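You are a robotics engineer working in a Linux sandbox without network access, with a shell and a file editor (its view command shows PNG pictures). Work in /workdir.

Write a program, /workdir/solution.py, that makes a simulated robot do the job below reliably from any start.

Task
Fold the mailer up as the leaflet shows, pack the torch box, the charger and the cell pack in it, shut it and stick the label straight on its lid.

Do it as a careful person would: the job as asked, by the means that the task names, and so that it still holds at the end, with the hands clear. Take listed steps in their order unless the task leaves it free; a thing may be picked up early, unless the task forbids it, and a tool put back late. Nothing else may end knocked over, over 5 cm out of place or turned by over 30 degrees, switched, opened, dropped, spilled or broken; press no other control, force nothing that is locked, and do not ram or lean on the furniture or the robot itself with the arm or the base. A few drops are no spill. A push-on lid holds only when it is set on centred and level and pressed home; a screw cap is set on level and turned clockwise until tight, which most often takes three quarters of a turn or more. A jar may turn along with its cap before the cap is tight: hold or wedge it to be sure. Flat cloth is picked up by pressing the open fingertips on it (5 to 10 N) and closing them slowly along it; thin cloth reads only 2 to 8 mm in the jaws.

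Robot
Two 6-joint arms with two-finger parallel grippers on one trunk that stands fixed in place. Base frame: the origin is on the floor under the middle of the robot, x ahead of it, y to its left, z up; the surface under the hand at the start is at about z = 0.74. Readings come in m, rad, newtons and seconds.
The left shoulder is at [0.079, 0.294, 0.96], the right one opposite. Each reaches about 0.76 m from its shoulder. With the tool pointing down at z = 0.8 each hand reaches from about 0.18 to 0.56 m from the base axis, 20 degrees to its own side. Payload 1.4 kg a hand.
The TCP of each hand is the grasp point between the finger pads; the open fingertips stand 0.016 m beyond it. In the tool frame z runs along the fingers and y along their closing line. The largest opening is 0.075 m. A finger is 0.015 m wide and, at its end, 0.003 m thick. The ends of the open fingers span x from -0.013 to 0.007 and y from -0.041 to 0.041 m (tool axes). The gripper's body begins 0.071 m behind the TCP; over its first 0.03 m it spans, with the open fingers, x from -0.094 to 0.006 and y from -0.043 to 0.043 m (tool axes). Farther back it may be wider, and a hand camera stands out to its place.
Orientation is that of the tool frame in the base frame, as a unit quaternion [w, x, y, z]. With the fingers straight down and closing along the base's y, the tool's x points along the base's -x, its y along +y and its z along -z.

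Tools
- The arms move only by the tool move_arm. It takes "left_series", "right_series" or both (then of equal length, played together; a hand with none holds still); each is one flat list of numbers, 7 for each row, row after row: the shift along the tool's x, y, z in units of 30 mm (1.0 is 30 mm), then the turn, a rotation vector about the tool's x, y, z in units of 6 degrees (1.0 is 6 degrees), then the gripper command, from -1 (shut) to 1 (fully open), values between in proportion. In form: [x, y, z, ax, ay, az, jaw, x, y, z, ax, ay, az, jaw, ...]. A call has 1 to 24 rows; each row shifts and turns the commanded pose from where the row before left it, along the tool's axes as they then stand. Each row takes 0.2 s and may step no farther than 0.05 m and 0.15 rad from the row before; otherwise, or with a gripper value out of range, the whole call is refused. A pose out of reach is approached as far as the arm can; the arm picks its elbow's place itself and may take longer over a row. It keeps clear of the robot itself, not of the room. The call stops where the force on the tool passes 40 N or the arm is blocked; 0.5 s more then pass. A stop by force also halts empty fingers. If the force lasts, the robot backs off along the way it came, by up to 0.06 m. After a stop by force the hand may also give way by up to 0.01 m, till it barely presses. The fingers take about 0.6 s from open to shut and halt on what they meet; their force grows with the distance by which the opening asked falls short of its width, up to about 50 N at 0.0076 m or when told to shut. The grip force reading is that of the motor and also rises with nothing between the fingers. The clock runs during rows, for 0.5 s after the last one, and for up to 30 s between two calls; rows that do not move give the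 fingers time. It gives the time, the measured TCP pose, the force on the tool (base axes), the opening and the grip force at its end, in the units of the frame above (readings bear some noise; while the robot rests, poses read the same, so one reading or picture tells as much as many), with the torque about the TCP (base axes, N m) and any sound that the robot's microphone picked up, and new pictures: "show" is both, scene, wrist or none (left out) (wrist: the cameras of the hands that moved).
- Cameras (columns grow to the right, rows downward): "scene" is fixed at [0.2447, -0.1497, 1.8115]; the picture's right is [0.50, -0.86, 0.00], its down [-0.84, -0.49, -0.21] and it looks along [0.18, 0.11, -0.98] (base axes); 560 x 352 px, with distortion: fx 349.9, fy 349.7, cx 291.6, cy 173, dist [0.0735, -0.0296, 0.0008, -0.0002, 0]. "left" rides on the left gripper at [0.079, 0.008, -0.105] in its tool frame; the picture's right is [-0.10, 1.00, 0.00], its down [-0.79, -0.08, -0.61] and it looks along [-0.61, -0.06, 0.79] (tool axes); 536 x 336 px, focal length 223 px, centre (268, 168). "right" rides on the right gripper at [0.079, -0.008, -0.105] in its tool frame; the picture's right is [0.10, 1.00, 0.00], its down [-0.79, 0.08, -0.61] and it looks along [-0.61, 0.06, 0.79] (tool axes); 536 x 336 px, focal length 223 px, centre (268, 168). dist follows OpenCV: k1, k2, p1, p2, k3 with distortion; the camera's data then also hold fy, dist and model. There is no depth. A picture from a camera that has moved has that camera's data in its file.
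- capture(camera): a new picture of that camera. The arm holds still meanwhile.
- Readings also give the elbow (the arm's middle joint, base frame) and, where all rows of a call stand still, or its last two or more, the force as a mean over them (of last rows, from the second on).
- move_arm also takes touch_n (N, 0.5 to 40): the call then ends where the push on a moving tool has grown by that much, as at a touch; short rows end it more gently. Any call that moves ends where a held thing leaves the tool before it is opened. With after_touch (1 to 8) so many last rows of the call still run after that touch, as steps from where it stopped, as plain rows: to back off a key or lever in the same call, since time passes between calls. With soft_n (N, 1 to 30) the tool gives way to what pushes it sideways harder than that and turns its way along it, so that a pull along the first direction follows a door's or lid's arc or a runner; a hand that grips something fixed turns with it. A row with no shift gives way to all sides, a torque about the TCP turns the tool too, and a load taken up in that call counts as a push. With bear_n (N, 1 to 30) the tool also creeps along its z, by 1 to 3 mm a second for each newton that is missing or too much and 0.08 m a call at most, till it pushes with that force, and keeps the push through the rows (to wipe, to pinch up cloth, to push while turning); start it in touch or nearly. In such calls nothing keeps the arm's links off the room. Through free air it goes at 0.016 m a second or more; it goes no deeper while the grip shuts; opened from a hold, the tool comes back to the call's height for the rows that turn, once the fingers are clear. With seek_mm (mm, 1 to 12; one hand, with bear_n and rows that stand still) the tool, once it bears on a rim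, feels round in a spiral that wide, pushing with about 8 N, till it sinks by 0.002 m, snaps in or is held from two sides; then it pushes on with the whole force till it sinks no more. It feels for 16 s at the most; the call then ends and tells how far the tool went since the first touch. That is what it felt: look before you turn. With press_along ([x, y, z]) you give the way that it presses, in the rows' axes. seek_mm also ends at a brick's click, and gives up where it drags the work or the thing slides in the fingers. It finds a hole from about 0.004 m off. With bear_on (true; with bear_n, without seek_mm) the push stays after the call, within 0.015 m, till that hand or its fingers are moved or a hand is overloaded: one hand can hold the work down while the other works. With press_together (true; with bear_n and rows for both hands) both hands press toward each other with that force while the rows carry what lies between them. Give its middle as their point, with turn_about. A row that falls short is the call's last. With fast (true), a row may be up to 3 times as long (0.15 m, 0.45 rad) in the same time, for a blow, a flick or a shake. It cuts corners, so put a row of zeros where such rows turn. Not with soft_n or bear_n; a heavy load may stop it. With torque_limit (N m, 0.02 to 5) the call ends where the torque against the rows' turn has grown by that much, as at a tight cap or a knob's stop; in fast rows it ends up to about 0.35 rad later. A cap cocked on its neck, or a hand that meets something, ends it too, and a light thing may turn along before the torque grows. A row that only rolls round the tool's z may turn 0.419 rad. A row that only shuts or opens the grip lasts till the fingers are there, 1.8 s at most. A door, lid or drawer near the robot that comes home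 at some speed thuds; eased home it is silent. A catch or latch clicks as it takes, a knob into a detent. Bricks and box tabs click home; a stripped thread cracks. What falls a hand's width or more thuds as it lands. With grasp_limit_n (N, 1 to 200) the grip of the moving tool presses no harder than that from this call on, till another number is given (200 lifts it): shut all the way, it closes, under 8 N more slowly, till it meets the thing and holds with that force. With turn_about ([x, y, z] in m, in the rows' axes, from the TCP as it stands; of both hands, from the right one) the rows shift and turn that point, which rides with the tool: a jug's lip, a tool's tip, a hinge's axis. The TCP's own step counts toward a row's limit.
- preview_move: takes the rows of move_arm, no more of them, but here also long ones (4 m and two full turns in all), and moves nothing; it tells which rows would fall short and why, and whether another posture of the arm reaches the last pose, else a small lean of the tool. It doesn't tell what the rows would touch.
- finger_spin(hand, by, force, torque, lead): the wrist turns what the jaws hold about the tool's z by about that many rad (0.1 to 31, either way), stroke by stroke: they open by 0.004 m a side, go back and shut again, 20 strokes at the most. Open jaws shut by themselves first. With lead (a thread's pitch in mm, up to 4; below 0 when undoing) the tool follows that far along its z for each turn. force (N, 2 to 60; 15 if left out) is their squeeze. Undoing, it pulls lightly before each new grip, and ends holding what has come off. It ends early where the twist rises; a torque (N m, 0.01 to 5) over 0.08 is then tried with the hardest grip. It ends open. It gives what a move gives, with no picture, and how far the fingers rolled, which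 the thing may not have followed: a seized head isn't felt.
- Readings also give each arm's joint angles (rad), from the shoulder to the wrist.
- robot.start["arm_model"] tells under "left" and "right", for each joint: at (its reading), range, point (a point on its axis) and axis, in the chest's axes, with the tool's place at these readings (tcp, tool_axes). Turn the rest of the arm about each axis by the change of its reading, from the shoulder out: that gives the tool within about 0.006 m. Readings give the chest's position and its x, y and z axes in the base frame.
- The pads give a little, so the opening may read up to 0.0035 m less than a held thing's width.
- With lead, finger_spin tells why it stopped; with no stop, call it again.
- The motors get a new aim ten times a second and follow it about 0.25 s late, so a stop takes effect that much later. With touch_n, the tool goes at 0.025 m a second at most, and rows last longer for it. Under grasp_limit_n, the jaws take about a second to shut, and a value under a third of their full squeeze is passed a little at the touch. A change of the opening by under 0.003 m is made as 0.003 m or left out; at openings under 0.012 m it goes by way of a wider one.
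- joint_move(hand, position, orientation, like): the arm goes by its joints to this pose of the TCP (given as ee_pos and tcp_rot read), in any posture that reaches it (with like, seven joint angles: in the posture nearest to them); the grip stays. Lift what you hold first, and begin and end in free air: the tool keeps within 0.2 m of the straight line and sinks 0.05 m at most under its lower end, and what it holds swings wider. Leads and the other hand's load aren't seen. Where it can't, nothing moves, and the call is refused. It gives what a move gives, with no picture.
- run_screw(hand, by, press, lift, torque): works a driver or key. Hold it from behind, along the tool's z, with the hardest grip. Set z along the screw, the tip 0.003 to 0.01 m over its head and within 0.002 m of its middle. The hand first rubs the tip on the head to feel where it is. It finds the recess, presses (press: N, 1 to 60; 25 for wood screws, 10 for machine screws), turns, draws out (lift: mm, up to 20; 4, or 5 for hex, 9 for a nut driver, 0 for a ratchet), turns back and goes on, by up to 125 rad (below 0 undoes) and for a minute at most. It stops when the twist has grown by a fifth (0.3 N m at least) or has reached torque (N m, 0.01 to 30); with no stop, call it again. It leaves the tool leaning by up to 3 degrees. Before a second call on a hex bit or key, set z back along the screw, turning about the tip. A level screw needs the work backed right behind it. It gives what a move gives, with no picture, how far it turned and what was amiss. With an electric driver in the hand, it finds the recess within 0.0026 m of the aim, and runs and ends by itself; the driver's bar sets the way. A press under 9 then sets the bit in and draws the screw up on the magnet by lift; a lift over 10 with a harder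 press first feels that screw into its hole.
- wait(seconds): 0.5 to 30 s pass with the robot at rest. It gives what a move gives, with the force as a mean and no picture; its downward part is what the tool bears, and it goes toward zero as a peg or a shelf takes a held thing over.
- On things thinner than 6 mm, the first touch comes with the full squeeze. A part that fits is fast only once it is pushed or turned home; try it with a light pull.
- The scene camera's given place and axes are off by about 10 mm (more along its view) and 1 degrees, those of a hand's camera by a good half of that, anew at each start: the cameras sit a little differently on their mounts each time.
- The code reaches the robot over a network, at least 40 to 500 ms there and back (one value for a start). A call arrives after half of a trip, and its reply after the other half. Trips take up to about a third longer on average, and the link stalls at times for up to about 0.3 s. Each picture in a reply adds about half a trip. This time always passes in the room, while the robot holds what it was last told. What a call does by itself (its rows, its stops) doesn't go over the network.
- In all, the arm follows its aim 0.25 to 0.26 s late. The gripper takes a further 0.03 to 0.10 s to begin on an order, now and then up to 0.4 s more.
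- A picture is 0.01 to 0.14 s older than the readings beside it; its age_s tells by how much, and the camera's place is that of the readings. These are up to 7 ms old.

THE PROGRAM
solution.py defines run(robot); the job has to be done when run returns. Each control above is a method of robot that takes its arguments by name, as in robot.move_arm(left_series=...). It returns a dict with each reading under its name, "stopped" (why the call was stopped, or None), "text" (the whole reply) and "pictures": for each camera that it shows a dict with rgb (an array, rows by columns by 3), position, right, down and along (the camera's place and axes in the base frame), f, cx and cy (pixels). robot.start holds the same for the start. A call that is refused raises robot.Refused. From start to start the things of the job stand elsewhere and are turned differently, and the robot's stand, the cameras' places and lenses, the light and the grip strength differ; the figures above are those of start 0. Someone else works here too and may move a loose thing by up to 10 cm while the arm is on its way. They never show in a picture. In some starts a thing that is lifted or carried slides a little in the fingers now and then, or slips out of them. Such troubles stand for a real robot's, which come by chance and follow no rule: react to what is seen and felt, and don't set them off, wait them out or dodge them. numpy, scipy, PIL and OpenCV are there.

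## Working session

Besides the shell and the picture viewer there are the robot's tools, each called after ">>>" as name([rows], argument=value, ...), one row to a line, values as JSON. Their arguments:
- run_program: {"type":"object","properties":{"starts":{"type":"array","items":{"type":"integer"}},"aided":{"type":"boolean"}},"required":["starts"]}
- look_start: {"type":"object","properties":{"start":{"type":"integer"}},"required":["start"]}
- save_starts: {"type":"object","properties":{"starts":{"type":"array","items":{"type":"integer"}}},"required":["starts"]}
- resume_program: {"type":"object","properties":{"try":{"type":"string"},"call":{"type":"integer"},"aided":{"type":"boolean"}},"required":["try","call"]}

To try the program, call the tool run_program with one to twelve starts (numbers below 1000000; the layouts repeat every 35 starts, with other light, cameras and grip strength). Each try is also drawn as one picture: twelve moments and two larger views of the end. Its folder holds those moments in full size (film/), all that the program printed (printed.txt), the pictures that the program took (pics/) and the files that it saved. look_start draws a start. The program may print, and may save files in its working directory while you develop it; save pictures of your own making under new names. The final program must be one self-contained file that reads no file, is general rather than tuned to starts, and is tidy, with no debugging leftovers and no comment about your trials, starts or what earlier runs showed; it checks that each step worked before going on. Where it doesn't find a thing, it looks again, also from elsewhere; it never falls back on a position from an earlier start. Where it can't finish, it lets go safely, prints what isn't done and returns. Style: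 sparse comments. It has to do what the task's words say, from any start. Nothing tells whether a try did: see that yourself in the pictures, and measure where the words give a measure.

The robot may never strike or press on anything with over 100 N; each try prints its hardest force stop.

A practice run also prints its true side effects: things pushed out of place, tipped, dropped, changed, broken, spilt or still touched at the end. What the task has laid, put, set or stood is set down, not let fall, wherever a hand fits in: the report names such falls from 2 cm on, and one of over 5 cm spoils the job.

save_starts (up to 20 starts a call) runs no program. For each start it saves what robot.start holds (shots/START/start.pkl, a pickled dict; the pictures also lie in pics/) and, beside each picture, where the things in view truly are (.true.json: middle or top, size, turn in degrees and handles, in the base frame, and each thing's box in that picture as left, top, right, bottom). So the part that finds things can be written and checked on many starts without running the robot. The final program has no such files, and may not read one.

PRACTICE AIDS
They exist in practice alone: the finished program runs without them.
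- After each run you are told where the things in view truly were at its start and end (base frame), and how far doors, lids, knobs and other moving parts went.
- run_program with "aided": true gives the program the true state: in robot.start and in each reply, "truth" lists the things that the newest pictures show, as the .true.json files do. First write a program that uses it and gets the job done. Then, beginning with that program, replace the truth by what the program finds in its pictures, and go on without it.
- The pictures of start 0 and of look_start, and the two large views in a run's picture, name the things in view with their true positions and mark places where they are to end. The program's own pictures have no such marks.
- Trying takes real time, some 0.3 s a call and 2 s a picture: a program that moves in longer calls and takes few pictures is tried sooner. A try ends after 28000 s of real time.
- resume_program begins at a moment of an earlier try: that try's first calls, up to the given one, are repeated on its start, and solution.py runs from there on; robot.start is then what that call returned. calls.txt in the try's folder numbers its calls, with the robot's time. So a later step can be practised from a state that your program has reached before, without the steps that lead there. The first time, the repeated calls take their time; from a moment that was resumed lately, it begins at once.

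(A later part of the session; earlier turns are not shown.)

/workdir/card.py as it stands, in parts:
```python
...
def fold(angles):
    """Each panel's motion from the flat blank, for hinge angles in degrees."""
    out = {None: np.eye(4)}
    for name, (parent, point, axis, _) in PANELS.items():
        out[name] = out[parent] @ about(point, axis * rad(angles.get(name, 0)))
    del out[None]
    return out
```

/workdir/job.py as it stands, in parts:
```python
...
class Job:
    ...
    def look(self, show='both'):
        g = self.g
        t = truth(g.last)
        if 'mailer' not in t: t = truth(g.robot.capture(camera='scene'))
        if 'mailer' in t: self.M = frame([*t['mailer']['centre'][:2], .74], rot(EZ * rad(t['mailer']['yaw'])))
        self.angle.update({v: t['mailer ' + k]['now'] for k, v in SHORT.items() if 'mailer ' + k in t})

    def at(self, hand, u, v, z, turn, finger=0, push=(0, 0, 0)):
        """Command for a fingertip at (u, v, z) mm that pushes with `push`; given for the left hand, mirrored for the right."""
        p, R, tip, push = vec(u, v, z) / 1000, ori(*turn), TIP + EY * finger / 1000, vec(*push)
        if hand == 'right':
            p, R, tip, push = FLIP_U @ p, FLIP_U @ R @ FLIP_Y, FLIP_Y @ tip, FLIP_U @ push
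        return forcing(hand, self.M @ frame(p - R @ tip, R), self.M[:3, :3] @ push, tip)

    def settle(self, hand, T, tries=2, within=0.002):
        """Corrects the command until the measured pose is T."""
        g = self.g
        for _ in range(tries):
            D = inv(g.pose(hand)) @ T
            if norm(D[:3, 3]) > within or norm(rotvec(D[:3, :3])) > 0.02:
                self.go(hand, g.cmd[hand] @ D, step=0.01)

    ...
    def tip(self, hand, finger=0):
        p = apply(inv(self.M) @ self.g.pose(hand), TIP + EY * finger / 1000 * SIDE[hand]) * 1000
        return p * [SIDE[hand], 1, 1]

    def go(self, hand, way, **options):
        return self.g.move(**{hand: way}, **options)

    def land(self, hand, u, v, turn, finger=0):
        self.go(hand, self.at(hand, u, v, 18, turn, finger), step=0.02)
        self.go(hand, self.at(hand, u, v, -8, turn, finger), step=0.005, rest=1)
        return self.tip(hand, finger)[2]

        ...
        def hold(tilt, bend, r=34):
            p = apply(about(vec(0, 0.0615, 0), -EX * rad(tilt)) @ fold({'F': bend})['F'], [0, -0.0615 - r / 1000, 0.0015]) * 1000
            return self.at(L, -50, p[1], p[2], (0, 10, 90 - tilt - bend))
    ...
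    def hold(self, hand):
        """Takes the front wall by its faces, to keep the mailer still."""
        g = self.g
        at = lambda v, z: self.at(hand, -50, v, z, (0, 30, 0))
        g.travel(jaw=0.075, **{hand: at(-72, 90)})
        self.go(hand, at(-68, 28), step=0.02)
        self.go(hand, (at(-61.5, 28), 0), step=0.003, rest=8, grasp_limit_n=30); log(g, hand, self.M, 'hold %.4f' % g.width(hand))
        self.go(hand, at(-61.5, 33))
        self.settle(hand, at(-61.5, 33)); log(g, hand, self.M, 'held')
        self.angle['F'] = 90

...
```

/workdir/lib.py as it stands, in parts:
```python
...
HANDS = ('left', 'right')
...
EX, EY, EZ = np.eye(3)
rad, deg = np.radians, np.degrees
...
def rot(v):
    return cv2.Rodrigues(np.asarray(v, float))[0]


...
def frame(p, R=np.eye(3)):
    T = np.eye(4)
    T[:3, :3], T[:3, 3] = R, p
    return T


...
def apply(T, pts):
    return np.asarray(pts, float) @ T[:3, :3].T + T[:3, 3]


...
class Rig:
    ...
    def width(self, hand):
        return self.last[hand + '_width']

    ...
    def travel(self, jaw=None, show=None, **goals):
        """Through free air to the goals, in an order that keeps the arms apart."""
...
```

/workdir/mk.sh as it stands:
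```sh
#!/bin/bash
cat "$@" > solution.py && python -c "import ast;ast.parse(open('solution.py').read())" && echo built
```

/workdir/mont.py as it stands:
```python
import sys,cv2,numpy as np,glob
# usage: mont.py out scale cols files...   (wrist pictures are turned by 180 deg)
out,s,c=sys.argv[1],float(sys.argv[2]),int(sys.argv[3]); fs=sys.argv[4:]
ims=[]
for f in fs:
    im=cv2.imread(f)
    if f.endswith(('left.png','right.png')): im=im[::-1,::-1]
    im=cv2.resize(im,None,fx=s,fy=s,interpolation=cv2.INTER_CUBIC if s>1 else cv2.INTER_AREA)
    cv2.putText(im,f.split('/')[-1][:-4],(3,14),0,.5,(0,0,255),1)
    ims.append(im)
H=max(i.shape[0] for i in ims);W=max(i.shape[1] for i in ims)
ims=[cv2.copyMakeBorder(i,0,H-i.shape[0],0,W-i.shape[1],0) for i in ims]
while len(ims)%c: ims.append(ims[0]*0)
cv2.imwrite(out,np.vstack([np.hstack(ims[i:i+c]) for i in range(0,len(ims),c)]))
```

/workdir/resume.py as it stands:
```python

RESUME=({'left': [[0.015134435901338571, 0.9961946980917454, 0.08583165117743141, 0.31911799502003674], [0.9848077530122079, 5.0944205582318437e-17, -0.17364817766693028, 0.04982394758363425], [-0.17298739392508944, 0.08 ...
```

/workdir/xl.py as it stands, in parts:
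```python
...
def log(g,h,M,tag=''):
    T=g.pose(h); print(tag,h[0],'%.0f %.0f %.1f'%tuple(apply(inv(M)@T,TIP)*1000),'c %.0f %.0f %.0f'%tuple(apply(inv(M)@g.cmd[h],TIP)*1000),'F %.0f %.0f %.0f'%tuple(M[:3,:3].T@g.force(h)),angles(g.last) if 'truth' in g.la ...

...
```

View /workdir/v/a.png

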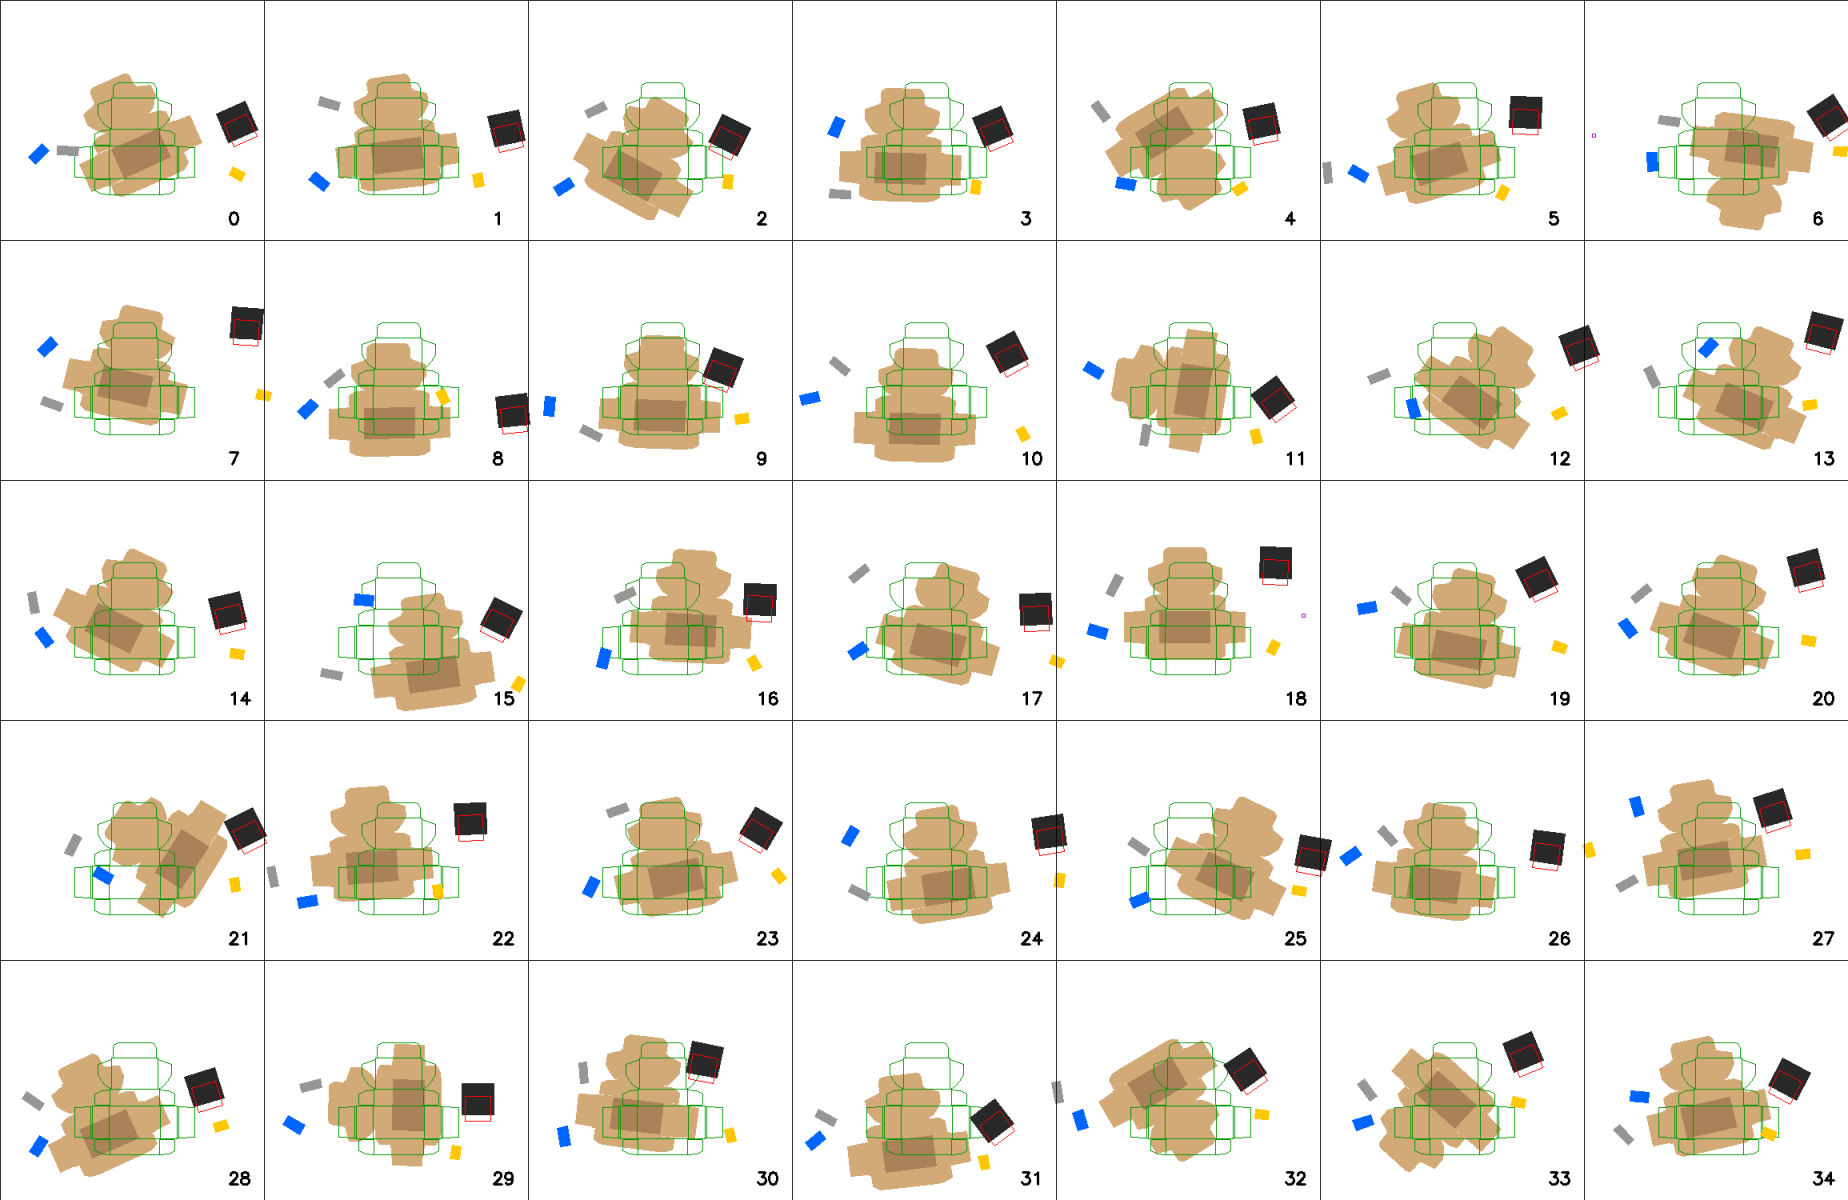

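```bash
cd /workdir
grep -l "Lo=" runs/0[012]*/printed.txt | tr '\n' ' '; echo; for r in $(grep -l "Lo=[6-9][0-9]" runs/0[012]*/printed.txt | tail -1); do d=$(dirname $r); echo $d; sed -n '/^def run/,$p' $d/solution.py; cut -c1-140 $r | head -30; done; tail -2 runs/047_start1/calls.txt
```

```text
runs/007_start9/printed.txt runs/008_start16/printed.txt runs/010_start16/printed.txt runs/011_start18/printed.txt runs/012_start18/printed.txt runs/028_start1/printed.txt 
runs/012_start18
def run(robot):
    g=Rig(robot); M=trueM(robot.start); yaw=truth(robot.start)['mailer']['yaw']+90
    P=lambda u,v,z: apply(M,vec(u,v,z)/1000)
    Rl=aim(yaw-90,55,-90)
    at=lambda u,z,v=0: tipat(P(u,v,z),Rl,TIP)
    arc=lambda b,r=50: at(-98-r*np.cos(rad(b)),r*np.sin(rad(b))) 
    g.move(left=(at(-250,40),0),rest=3)
    g.move(left=at(-240,6),step=.005)
    g.move(left=at(-190,6),step=.01); log(g,'left',M)
    for a in (40,60,80,100,120,140):
        g.move(left=[at(-170,15)]+[arc(b) for b in range(20,a+1,10)],rest=2,step=.01); log(g,'left',M)
        g.move(left=[arc(b) for b in range(a,20,-20)]+[at(-230,15)],rest=2,step=.015,show='scene'); log(g,'left',M,'back')
    g.last=robot.wait(seconds=20); log(g,'left',M,'wait')
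    g.move(left=at(-260,60),rest=2,show='both'); log(g,'left',M)
           l tip [-211.4   10.6    8.1] cmd [-190.   -0.    6.] F [-9.3  2.9  1.6]  Li=4 Lt=12 | [0.447, 0.065, 0.741] y-91.0 t0
           l tip [-140.8   -1.6   24. ] cmd [-136.3   -0.    32.1] F [-2.   0.5 -2.4]  Li=8 Lt=18 Lo=27 | [0.451, 0.053, 0.742] y-92.0 t0
back       l tip [-227.8    1.1   15.9] cmd [-230.   -0.   15.] F [ 0.6 -1.4  0.9]  Li=1 Lt=8 Lo=10 | [0.451, 0.053, 0.741] y-92.0 t0
           l tip [-129.2   -1.4   36.4] cmd [-123.    -0.    43.3] F [-2.3  2.6 -1.5]  Li=6 Lt=15 Lo=37 | [0.451, 0.053, 0.742] y-92.0 t0
back       l tip [-228.5    2.9   20.1] cmd [-230.   -0.   15.] F [ 1.4 -2.3  0.3]  Li=1 Lt=8 Lo=15 | [0.451, 0.053, 0.741] y-92.0 t0
           l tip [-115.6   -1.6   42.8] cmd [-106.7   -0.    49.2] F [-2.9  1.8 -1.1]  Li=1 Lt=8 Lo=51 | [0.451, 0.053, 0.741] y-92.0 t0
back       l tip [-230.7    1.9   16.4] cmd [-230.   -0.   15.] F [ 1.3 -1.8  0.5]  Li=1 Lt=8 Lo=23 | [0.451, 0.053, 0.741] y-92.0 t0
           l tip [-98.3  -0.   43.4] cmd [-89.3  -0.   49.2] F [-2.4  0.9 -0.1]  Li=1 Lt=8 Lo=71 | [0.451, 0.053, 0.741] y-92.0 t0
back       l tip [-230.3    1.4   16.5] cmd [-230.   -0.   15.] F [ 0.7 -1.8  0.6]  Li=1 Lt=8 Lo=33 | [0.451, 0.053, 0.741] y-92.0 t0
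           l tip [-81.2   1.9  38.6] cmd [-73.   -0.   43.3] F [-3.7  3.8 -0.6]  Li=-1 Lt=5 Lo=98 | [0.451, 0.053, 0.741] y-92.0 t0
back       l tip [-232.9    1.    14.4] cmd [-230.   -0.   15.] F [ 0.9 -0.7  0.5]  Li=-1 Lt=5 Lo=47 | [0.451, 0.053, 0.741] y-92.0 t0
           l tip [-67.5   4.6  33.8] cmd [-59.7  -0.   32.1] F [-2.6  0.6  0.7]  Lt=7 Lo=124 | [0.451, 0.053, 0.741] y-92.0 t0
back       l tip [-230.6    1.6   15.9] cmd [-230.   -0.   15.] F [ 1.1 -0.9  0.8]  Lt=7 Lo=62 | [0.451, 0.053, 0.741] y-92.0 t0
wait       l tip [-230.9    1.8   15.7] cmd [-230.   -0.   15.] F [ 1.4 -1.1 -0.6]  Lt=7 Lo=62 | [0.451, 0.053, 0.741] y-92.0 t0
           l tip [-257.5   -0.5   53.4] cmd [-260.   -0.   60.] F [ 0.4  0.7 -0.7]  Lt=7 Lo=62 | [0.451, 0.053, 0.741] y-92.0 t0
83 221.9 s move_arm
84 226.1 s move_arm
```

```bash
cd /workdir && python - <<'E'
s=open('job.py').read()
s=s.replace("""        self.go(hand, at(-61.5, 33))
        self.settle(hand, at(-61.5, 33)); log(g, hand, self.M, 'held')
""","""        T = at(-61.5, self.tip(hand)[2] + 1)
        self.go(hand, T)
        self.settle(hand, T); log(g, hand, self.M, 'held')
""")
s+='''
    def roll_side(self, hand):
        g, n = self.g, hand[0].upper()
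        low, v = (90, 25, -15), -8
        g.travel(jaw=0, **{hand: self.at(hand, -250, v, 60, low)})
        z = self.land(hand, -248, v, low)
        self.go(hand, [self.at(hand, -248, v, z - 3, low), self.at(hand, -213, v, z - 3, low)], step=0.008)

        def edge(a):
            p = apply(fold(dict(Lo=a, Lt=0.2 * a, Li=0.1 * a))['Li'], [-0.2285, 0, 0]) * 1000
            return self.at(hand, p[0] - 4, v, p[2] - 16, low, 0, (2.5, 0, 0))
        self.go(hand, [self.at(hand, -209, v, z + 20, low), edge(28), edge(45), edge(60)], step=0.03, show='both'); log(g, hand, self.M, 'lift')

        def roll(a, r=44, force=3.5):
            s, c = np.sin(rad(a)), np.cos(rad(a))
            u, z = -96.5 + r * s - 3 * c + 5 * a / 180, 66 + r * c + 2 * s
            jaw = np.interp(a, [100, 125, 170], [75, 50, 22]) if a else 40
            turn = (90, 32, np.interp(a, [20, 90], [-10, 0]))
            return self.at(hand, u, v, z, turn, -jaw / 2, (force * c, 0, -force * s)), jaw / 1000
        for A in ((0, 25, 50), (70, 90), (110, 130), (150, 170)):
            self.go(hand, [roll(a) for a in A], step=0.012, show='both'); log(g, hand, self.M, A[-1])
        T = self.at(hand, -95, v, 24, (90, 32, 0))
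        self.go(hand, (T, 0), step=0.005, rest=6, grasp_limit_n=45, show='both'); log(g, hand, self.M, 'pinch %.4f' % g.width(hand)); print(g.last['text'][-400:])
        self.go(hand, [(T, 0.04), T, T, frame(EZ * 0.07) @ T], step=0.02, show='both'); log(g, hand, self.M, 'off')
'''
open('job.py','w').write(s)
E
cat > m2.py <<'E'

def run(robot):
    j=Job(robot); g=j.g; L,R=HANDS
    j.look(); j.M=frame([.429,.002,.74],rot(EZ*rad(-95)))
    j.hold(R)
    z=j.tip(R)[2]+2
    j.M=frame([.39,.03,.74],rot(EZ*rad(-90))); T=j.at(R,-50,-61.5,z,(0,30,0))
    j.go(R,T,step=.01); j.settle(R,T); j.go(R,g.cmd[R],show='both'); log(g,R,j.M,'moved')
    j.look(); j.angle.update(B=85,F=90,eLF=90,eLB=90,eRF=90,eRB=90,lid=9)
    j.roll_side(L)
E
python res.py 047_start1 84; ./mk.sh lib.py card.py xl.py job.py m2.py resume.py; CARD=1 python dry.py .39 0.03 -90
```

```text
226.1 226.1
built
calls 17
```

>>> resume_program(try="047_start1", call=84, aided=true)

```text
start 1: the program ran to its end; ended at 271 s after 21 calls; force stops 0; side effects: sp mailer front is still touched; sp mailer right front ear is still touched; picture: runs/048_start1/film.png
truly, at the start (base frame, m): mailer middle [0.411, 0.055, 0.741], turned -83.0 degrees; torch box middle [0.312, 0.351, 0.753], turned 141.0 degrees; mailer inside top [0.415, 0.055, 0.743], turned -83.0 degrees; charger middle [0.607, 0.314, 0.751], turned 164.0 degrees; cell pack middle [0.317, -0.252, 0.752], turned -79.0 degrees; label middle [0.479, -0.366, 0.815], turned -77.0 degrees; mailer right front ear middle [0.334, -0.078, 0.741], turned to -0.0 degrees (shut 90.0, open 0.0); mailer right wall top middle [0.43, -0.109, 0.741], turned to 0.0 degrees (shut 90.0, open 0.0); mailer right inner wall middle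 [0.434, -0.143, 0.741], turned to 0.0 degrees (shut 90.0, open 0.0); mailer right outer wall middle [0.426, -0.075, 0.741], turned to 0.0 degrees (shut 90.0, open 0.0); mailer left front ear middle [0.306, 0.166, 0.741], turned to -0.0 degrees (shut 90.0, open 0.0); mailer front wall middle [0.319, 0.044, 0.741], turned to 0.0 degrees (shut 90.0, open 0.0); mailer left outer wall middle [0.396, 0.184, 0.741], turned to 0.0 degrees (shut 90.0, open 0.0); mailer left wall top middle [0.392, 0.218, 0.741], turned to 0.0 degrees (shut 90.0, open 0.0); mailer left inner wall middle [0.388, 0.252, 0.741], turned to 0.0 degrees (shut 90.0, open 0.0); mailer right back ear middle [0.517, -0.056, 0.741], turned to 0.0 degrees (shut 90.0, open 0.0)
truly, at the end (base frame, m): mailer middle [0.386, 0.037, 0.743], turned -91.0 degrees; mailer inside top [0.39, 0.037, 0.744], turned -91.0 degrees; charger middle [0.607, 0.314, 0.751], turned 164.0 degrees; cell pack middle [0.316, -0.254, 0.752], turned -82.0 degrees; label middle [0.482, -0.361, 0.815], turned -80.0 degrees; mailer right front ear middle [0.345, -0.076, 0.773], turned to 45.3 degrees (shut 90.0, open 0.0); mailer left front ear middle [0.356, 0.133, 0.773], turned to 89.2 degrees (shut 90.0, open 0.0); mailer front wall middle [0.327, 0.038, 0.776], turned to 92.1 degrees (shut 90.0, open 0.0); mailer left back ear middle [0.441, 0.131, 0.782], turned to 90.0 degrees (shut 90.0, open 0.0); mailer right outer wall middle [0.384, -0.093, 0.743], turned to 0.3 degrees (shut 90.0, open 0.0); mailer left outer wall middle [0.389, 0.167, 0.744], turned to 1.8 degrees (shut 90.0, open 0.0); mailer right wall top middle [0.384, -0.128, 0.743], turned to 0.1 degrees (shut 90.0, open 0.0); mailer right back ear middle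 [0.439, -0.062, 0.781], turned to 82.8 degrees (shut 90.0, open 0.0); mailer left wall top middle [0.389, 0.202, 0.747], turned to 20.3 degrees (shut 90.0, open 0.0); mailer left lid wing middle [0.502, 0.145, 0.853], turned to 12.1 degrees (shut 90.0, open 0.0); mailer left inner wall middle [0.39, 0.234, 0.759], turned to -0.0 degrees (shut 90.0, open 0.0)
truly, parts that move: mailer right front ear turns from 90 (shut) to 0 (open) degrees: -0 at the start, -0 to 167.5 on the way, 45.3 at the end; mailer right wall top turns from 90 (shut) to 0 (open) degrees: 0 at the start, 0 to 0.2 on the way, 0.1 at the end; mailer right inner wall turns from 90 (shut) to 0 (open) degrees: 0 at the start, 0 to 0 on the way, -0 at the end; mailer right outer wall turns from 90 (shut) to 0 (open) degrees: 0 at the start, 0 to 0.5 on the way, 0.3 at the end; mailer left front ear turns from 90 (shut) to 0 (open) degrees: -0 at the start, -0 to 167.3 on the way, 89.2 at the end; mailer front wall turns from 90 (shut) to 0 (open) degrees: 0 at the start, 0 to 116 on the way, 92.1 at the end; mailer left outer wall turns from 90 (shut) to 0 (open) degrees: 0 at the start, 0 to 1.8 on the way, 1.8 at the end; mailer left wall top turns from 90 (shut) to 0 (open) degrees: 0 at the start, 0 to 20.3 on the way, 20.3 at the end
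hold 0.0070 r 54 -72 19.8 c 50 -62 28 F 1 -1 2 F=85 B=62 eLF=85 eRF=65 eLB=90 eRB=83 wR=1 |426 1 742 y-97 t0
held r 49 -62 20.3 c 46 -51 25 F -0 1 0 F=92 B=62 eLF=85 eRF=45 eLB=90 eRB=83 wR=1 |432 7 742 y-96 t0
moved r 49 -66 21.9 c 47 -63 27 F 1 -0 2 F=92 B=60 eLF=85 eRF=48 eLB=90 eRB=83 wR=1 |390 32 743 y-92 t1
lift l -138 -3 107.0 c -138 -8 109 F 0 0 -1 Lt=20 Lo=2 F=92 eLF=85 eRF=52 eLB=90 eRB=83 |389 31 743 y-92 t1
50 l -93 -15 89.2 c -95 -17 86 F 0 -1 0 Lt=20 Lo=2 F=92 eLF=85 eRF=52 eLB=90 eRB=83 wL=12 |388 31 743 y-92 t1
90 l -95 -19 59.5 c -97 -22 56 F -2 -1 0 Lt=20 Lo=2 F=92 eLF=85 eRF=52 eLB=90 eRB=83 |388 31 743 y-92 t1
130 l -97 -20 31.3 c -102 -23 27 F -2 -1 3 Lt=20 Lo=2 F=92 eLF=85 eRF=52 eLB=90 eRB=83 |388 31 743 y-92 t1
170 l -107 -13 20.7 c -116 -18 16 F 2 1 -1 Lt=20 Lo=1 F=92 eLF=80 eRF=52 eLB=90 eRB=83 |388 32 743 y-91 t1
pinch 0.0022 l -94 -10 22.4 c -95 -8 24 F 2 -0 -1 Lt=20 Lo=2 F=92 eLF=91 eRF=45 eLB=90 eRB=83 |388 38 744 y-91 t1
5, 2.2]
right_mean force: [-0.07, 0.68, 2.22]
right_torque: [-0.13, -0.11, -0.11]
right_width: 0.0024
right_finger_force: 31.9
right_joint angles: [0.714, 0.511, 0.0, 2.084, 0.192, 1.159, -0.787]
right_elbow: [0.173, -0.2018, 1.1898]
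left joints allow a turn about the tool's z of: [2.618, -1.571]
chest position: [0.0, -0.0002, 0.9601]
chest axes: [[1.0, 0.0, 0.0], [0.0, 1.0, 0.0], [0.0, 0.0, 1.0]]
off l -95 -6 93.0 c -95 -8 94 F -1 -0 -3 Lt=20 Lo=2 F=92 eLF=89 eRF=45 eLB=90 eRB=83 wL=12 |386 37 743 y-91 t1
```

```bash
cd /workdir && ls runs/048_start1/pics | grep png | tr '\n' ' '; python mont.py v/a.png 1 3 $(ls runs/048_start1/pics/*.png | sed -n 4,9p)
```

```text
119_left.png 119_right.png 119_scene.png 130_right.png 130_scene.png 135_left.png 135_scene.png 136_left.png 136_scene.png 137_left.png 137_scene.png 138_left.png 138_scene.png 139_left.png 139_scene.png 140_left.png 140_scene.png 141_left.png 141_scene.png 
```

View /workdir/v/a.png

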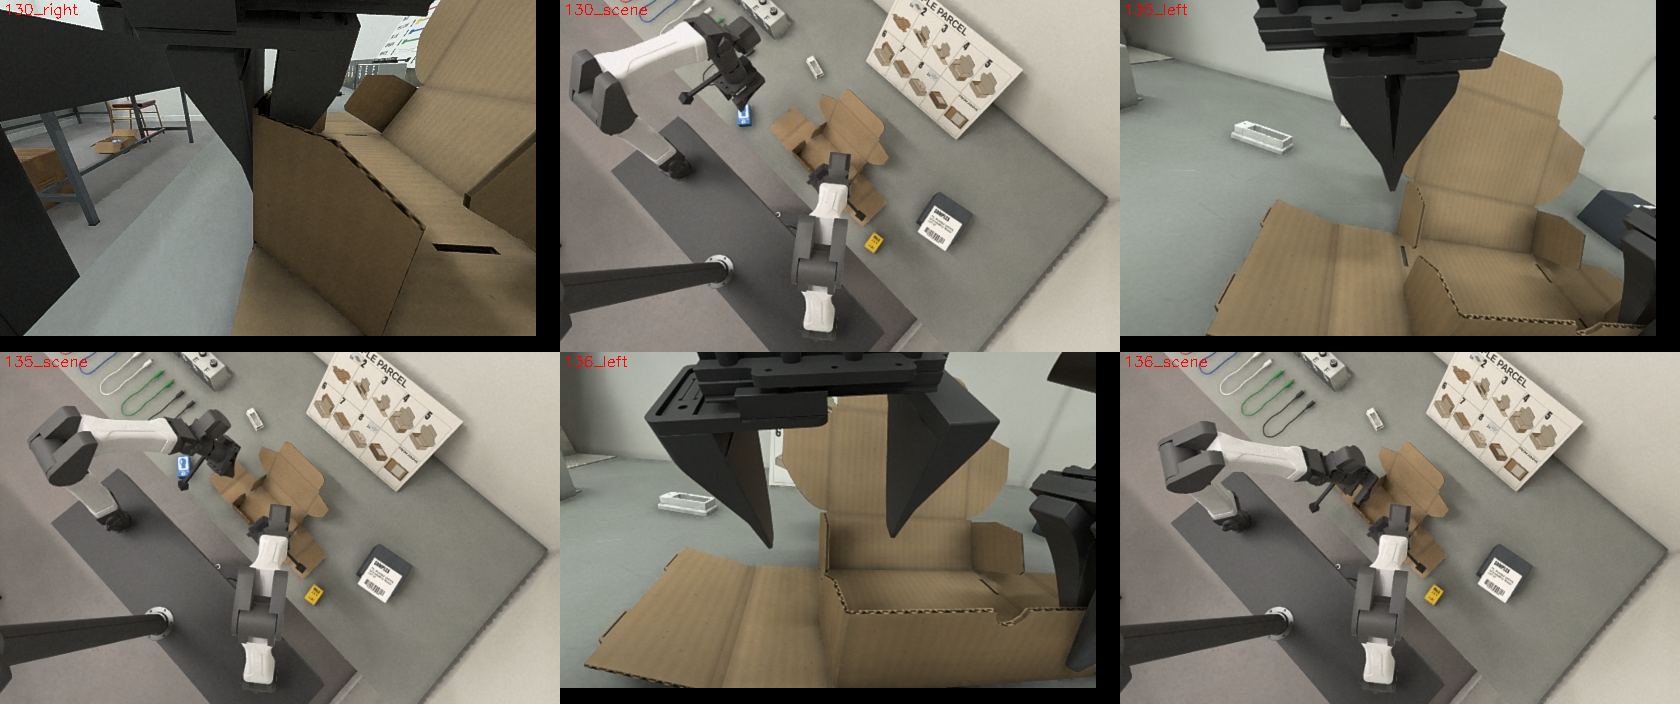

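```bash
cd /workdir
python - <<'E'
s=open('job.py').read()
s=s.replace("at = lambda v, z: self.at(hand, -50, v, z, (0, 30, 0))","at = lambda v, z: self.at(hand, -38, v, z, (0, 28, 0))")
a=s.index("        def edge(a):"); b=s.index("        def roll(a")
s=s[:a]+'''        def up(a, r=88):
            s, c = np.sin(rad(a)), np.cos(rad(a))
            return self.at(hand, -101 - r * c, v, r * s, low, 0, (2 * s, 0, 2 * c))
        self.go(hand, [self.at(hand, -209, v, z + 15, low), self.at(hand, -182, v, 17, low)], step=0.03, show='wrist'); log(g, hand, self.M, 'in')
        self.go(hand, [up(a) for a in (25, 45)], step=0.015, show='wrist'); log(g, hand, self.M, 'up')
        self.go(hand, [up(a) for a in (65, 85)], step=0.015, show='both'); log(g, hand, self.M, 'up')

'''+s[b:]
s=s.replace("low, v = (90, 25, -15), -8","low, v = (90, 25, -22), -8").replace("((0, 25, 50), (70, 90)","((30, 50), (70, 90)").replace("; print(g.last['text'][-400:])","")
open('job.py','w').write(s)
E
sed -n 85,98p runs/048_start1/calls.txt | tr '\n' ';'; grep -n "" runs/048_start1/pics/130_scene.json | head -0
cat > m2.py <<'E'

def run(robot):
    j=Job(robot); g=j.g; L,R=HANDS
    j.look(); j.angle.update(B=85,F=90,eLF=90,eLB=90,eRF=90,eRB=90,lid=9)
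    j.roll_side(L)
E
```

```text
85 230.7 s move_arm;86 232.3 s move_arm;87 235.5 s move_arm;88 237.1 s move_arm;89 238.3 s move_arm;90 239.4 s move_arm;91 241.2 s move_arm;92 242.3 s move_arm;93 243.3 s move_arm;94 244.4 s move_arm;95 247.2 s move_arm;96 248.7 s move_arm;97 250.9 s move_arm;98 253.0 s move_arm;
```

```bash
cd /workdir; ls; wc -l *.py
```

```text
cam.py
card.py
clr.py
crop.py
dev.py
dry.py
e1.py
e10.py
e11.py
e12.py
e13.py
e14.py
e2.py
e3.py
e4.py
e5.py
e6.py
e7.py
e8.py
e9.py
fitc.py
fitk.py
geo.py
job.py
kin0.py
lib.py
m1.py
m2.py
mk.sh
mont.py
outl.py
pics
res.py
resume.py
runs
shots
solution.py
start0
stats.py
v
xl.py
    8 cam.py
   42 card.py
   31 clr.py
    9 crop.py
   19 dev.py
   49 dry.py
   30 e1.py
   17 e10.py
   40 e11.py
   17 e12.py
   17 e13.py
   21 e14.py
   33 e2.py
   16 e3.py
   20 e4.py
   30 e5.py
   28 e6.py
   31 e7.py
   16 e8.py
   29 e9.py
   31 fitc.py
   18 fitk.py
   16 geo.py
  217 job.py
   21 kin0.py
  230 lib.py
    4 m1.py
    5 m2.py
   14 mont.py
   45 outl.py
    6 res.py
    2 resume.py
  573 solution.py
   20 stats.py
   74 xl.py
 1779 total
```

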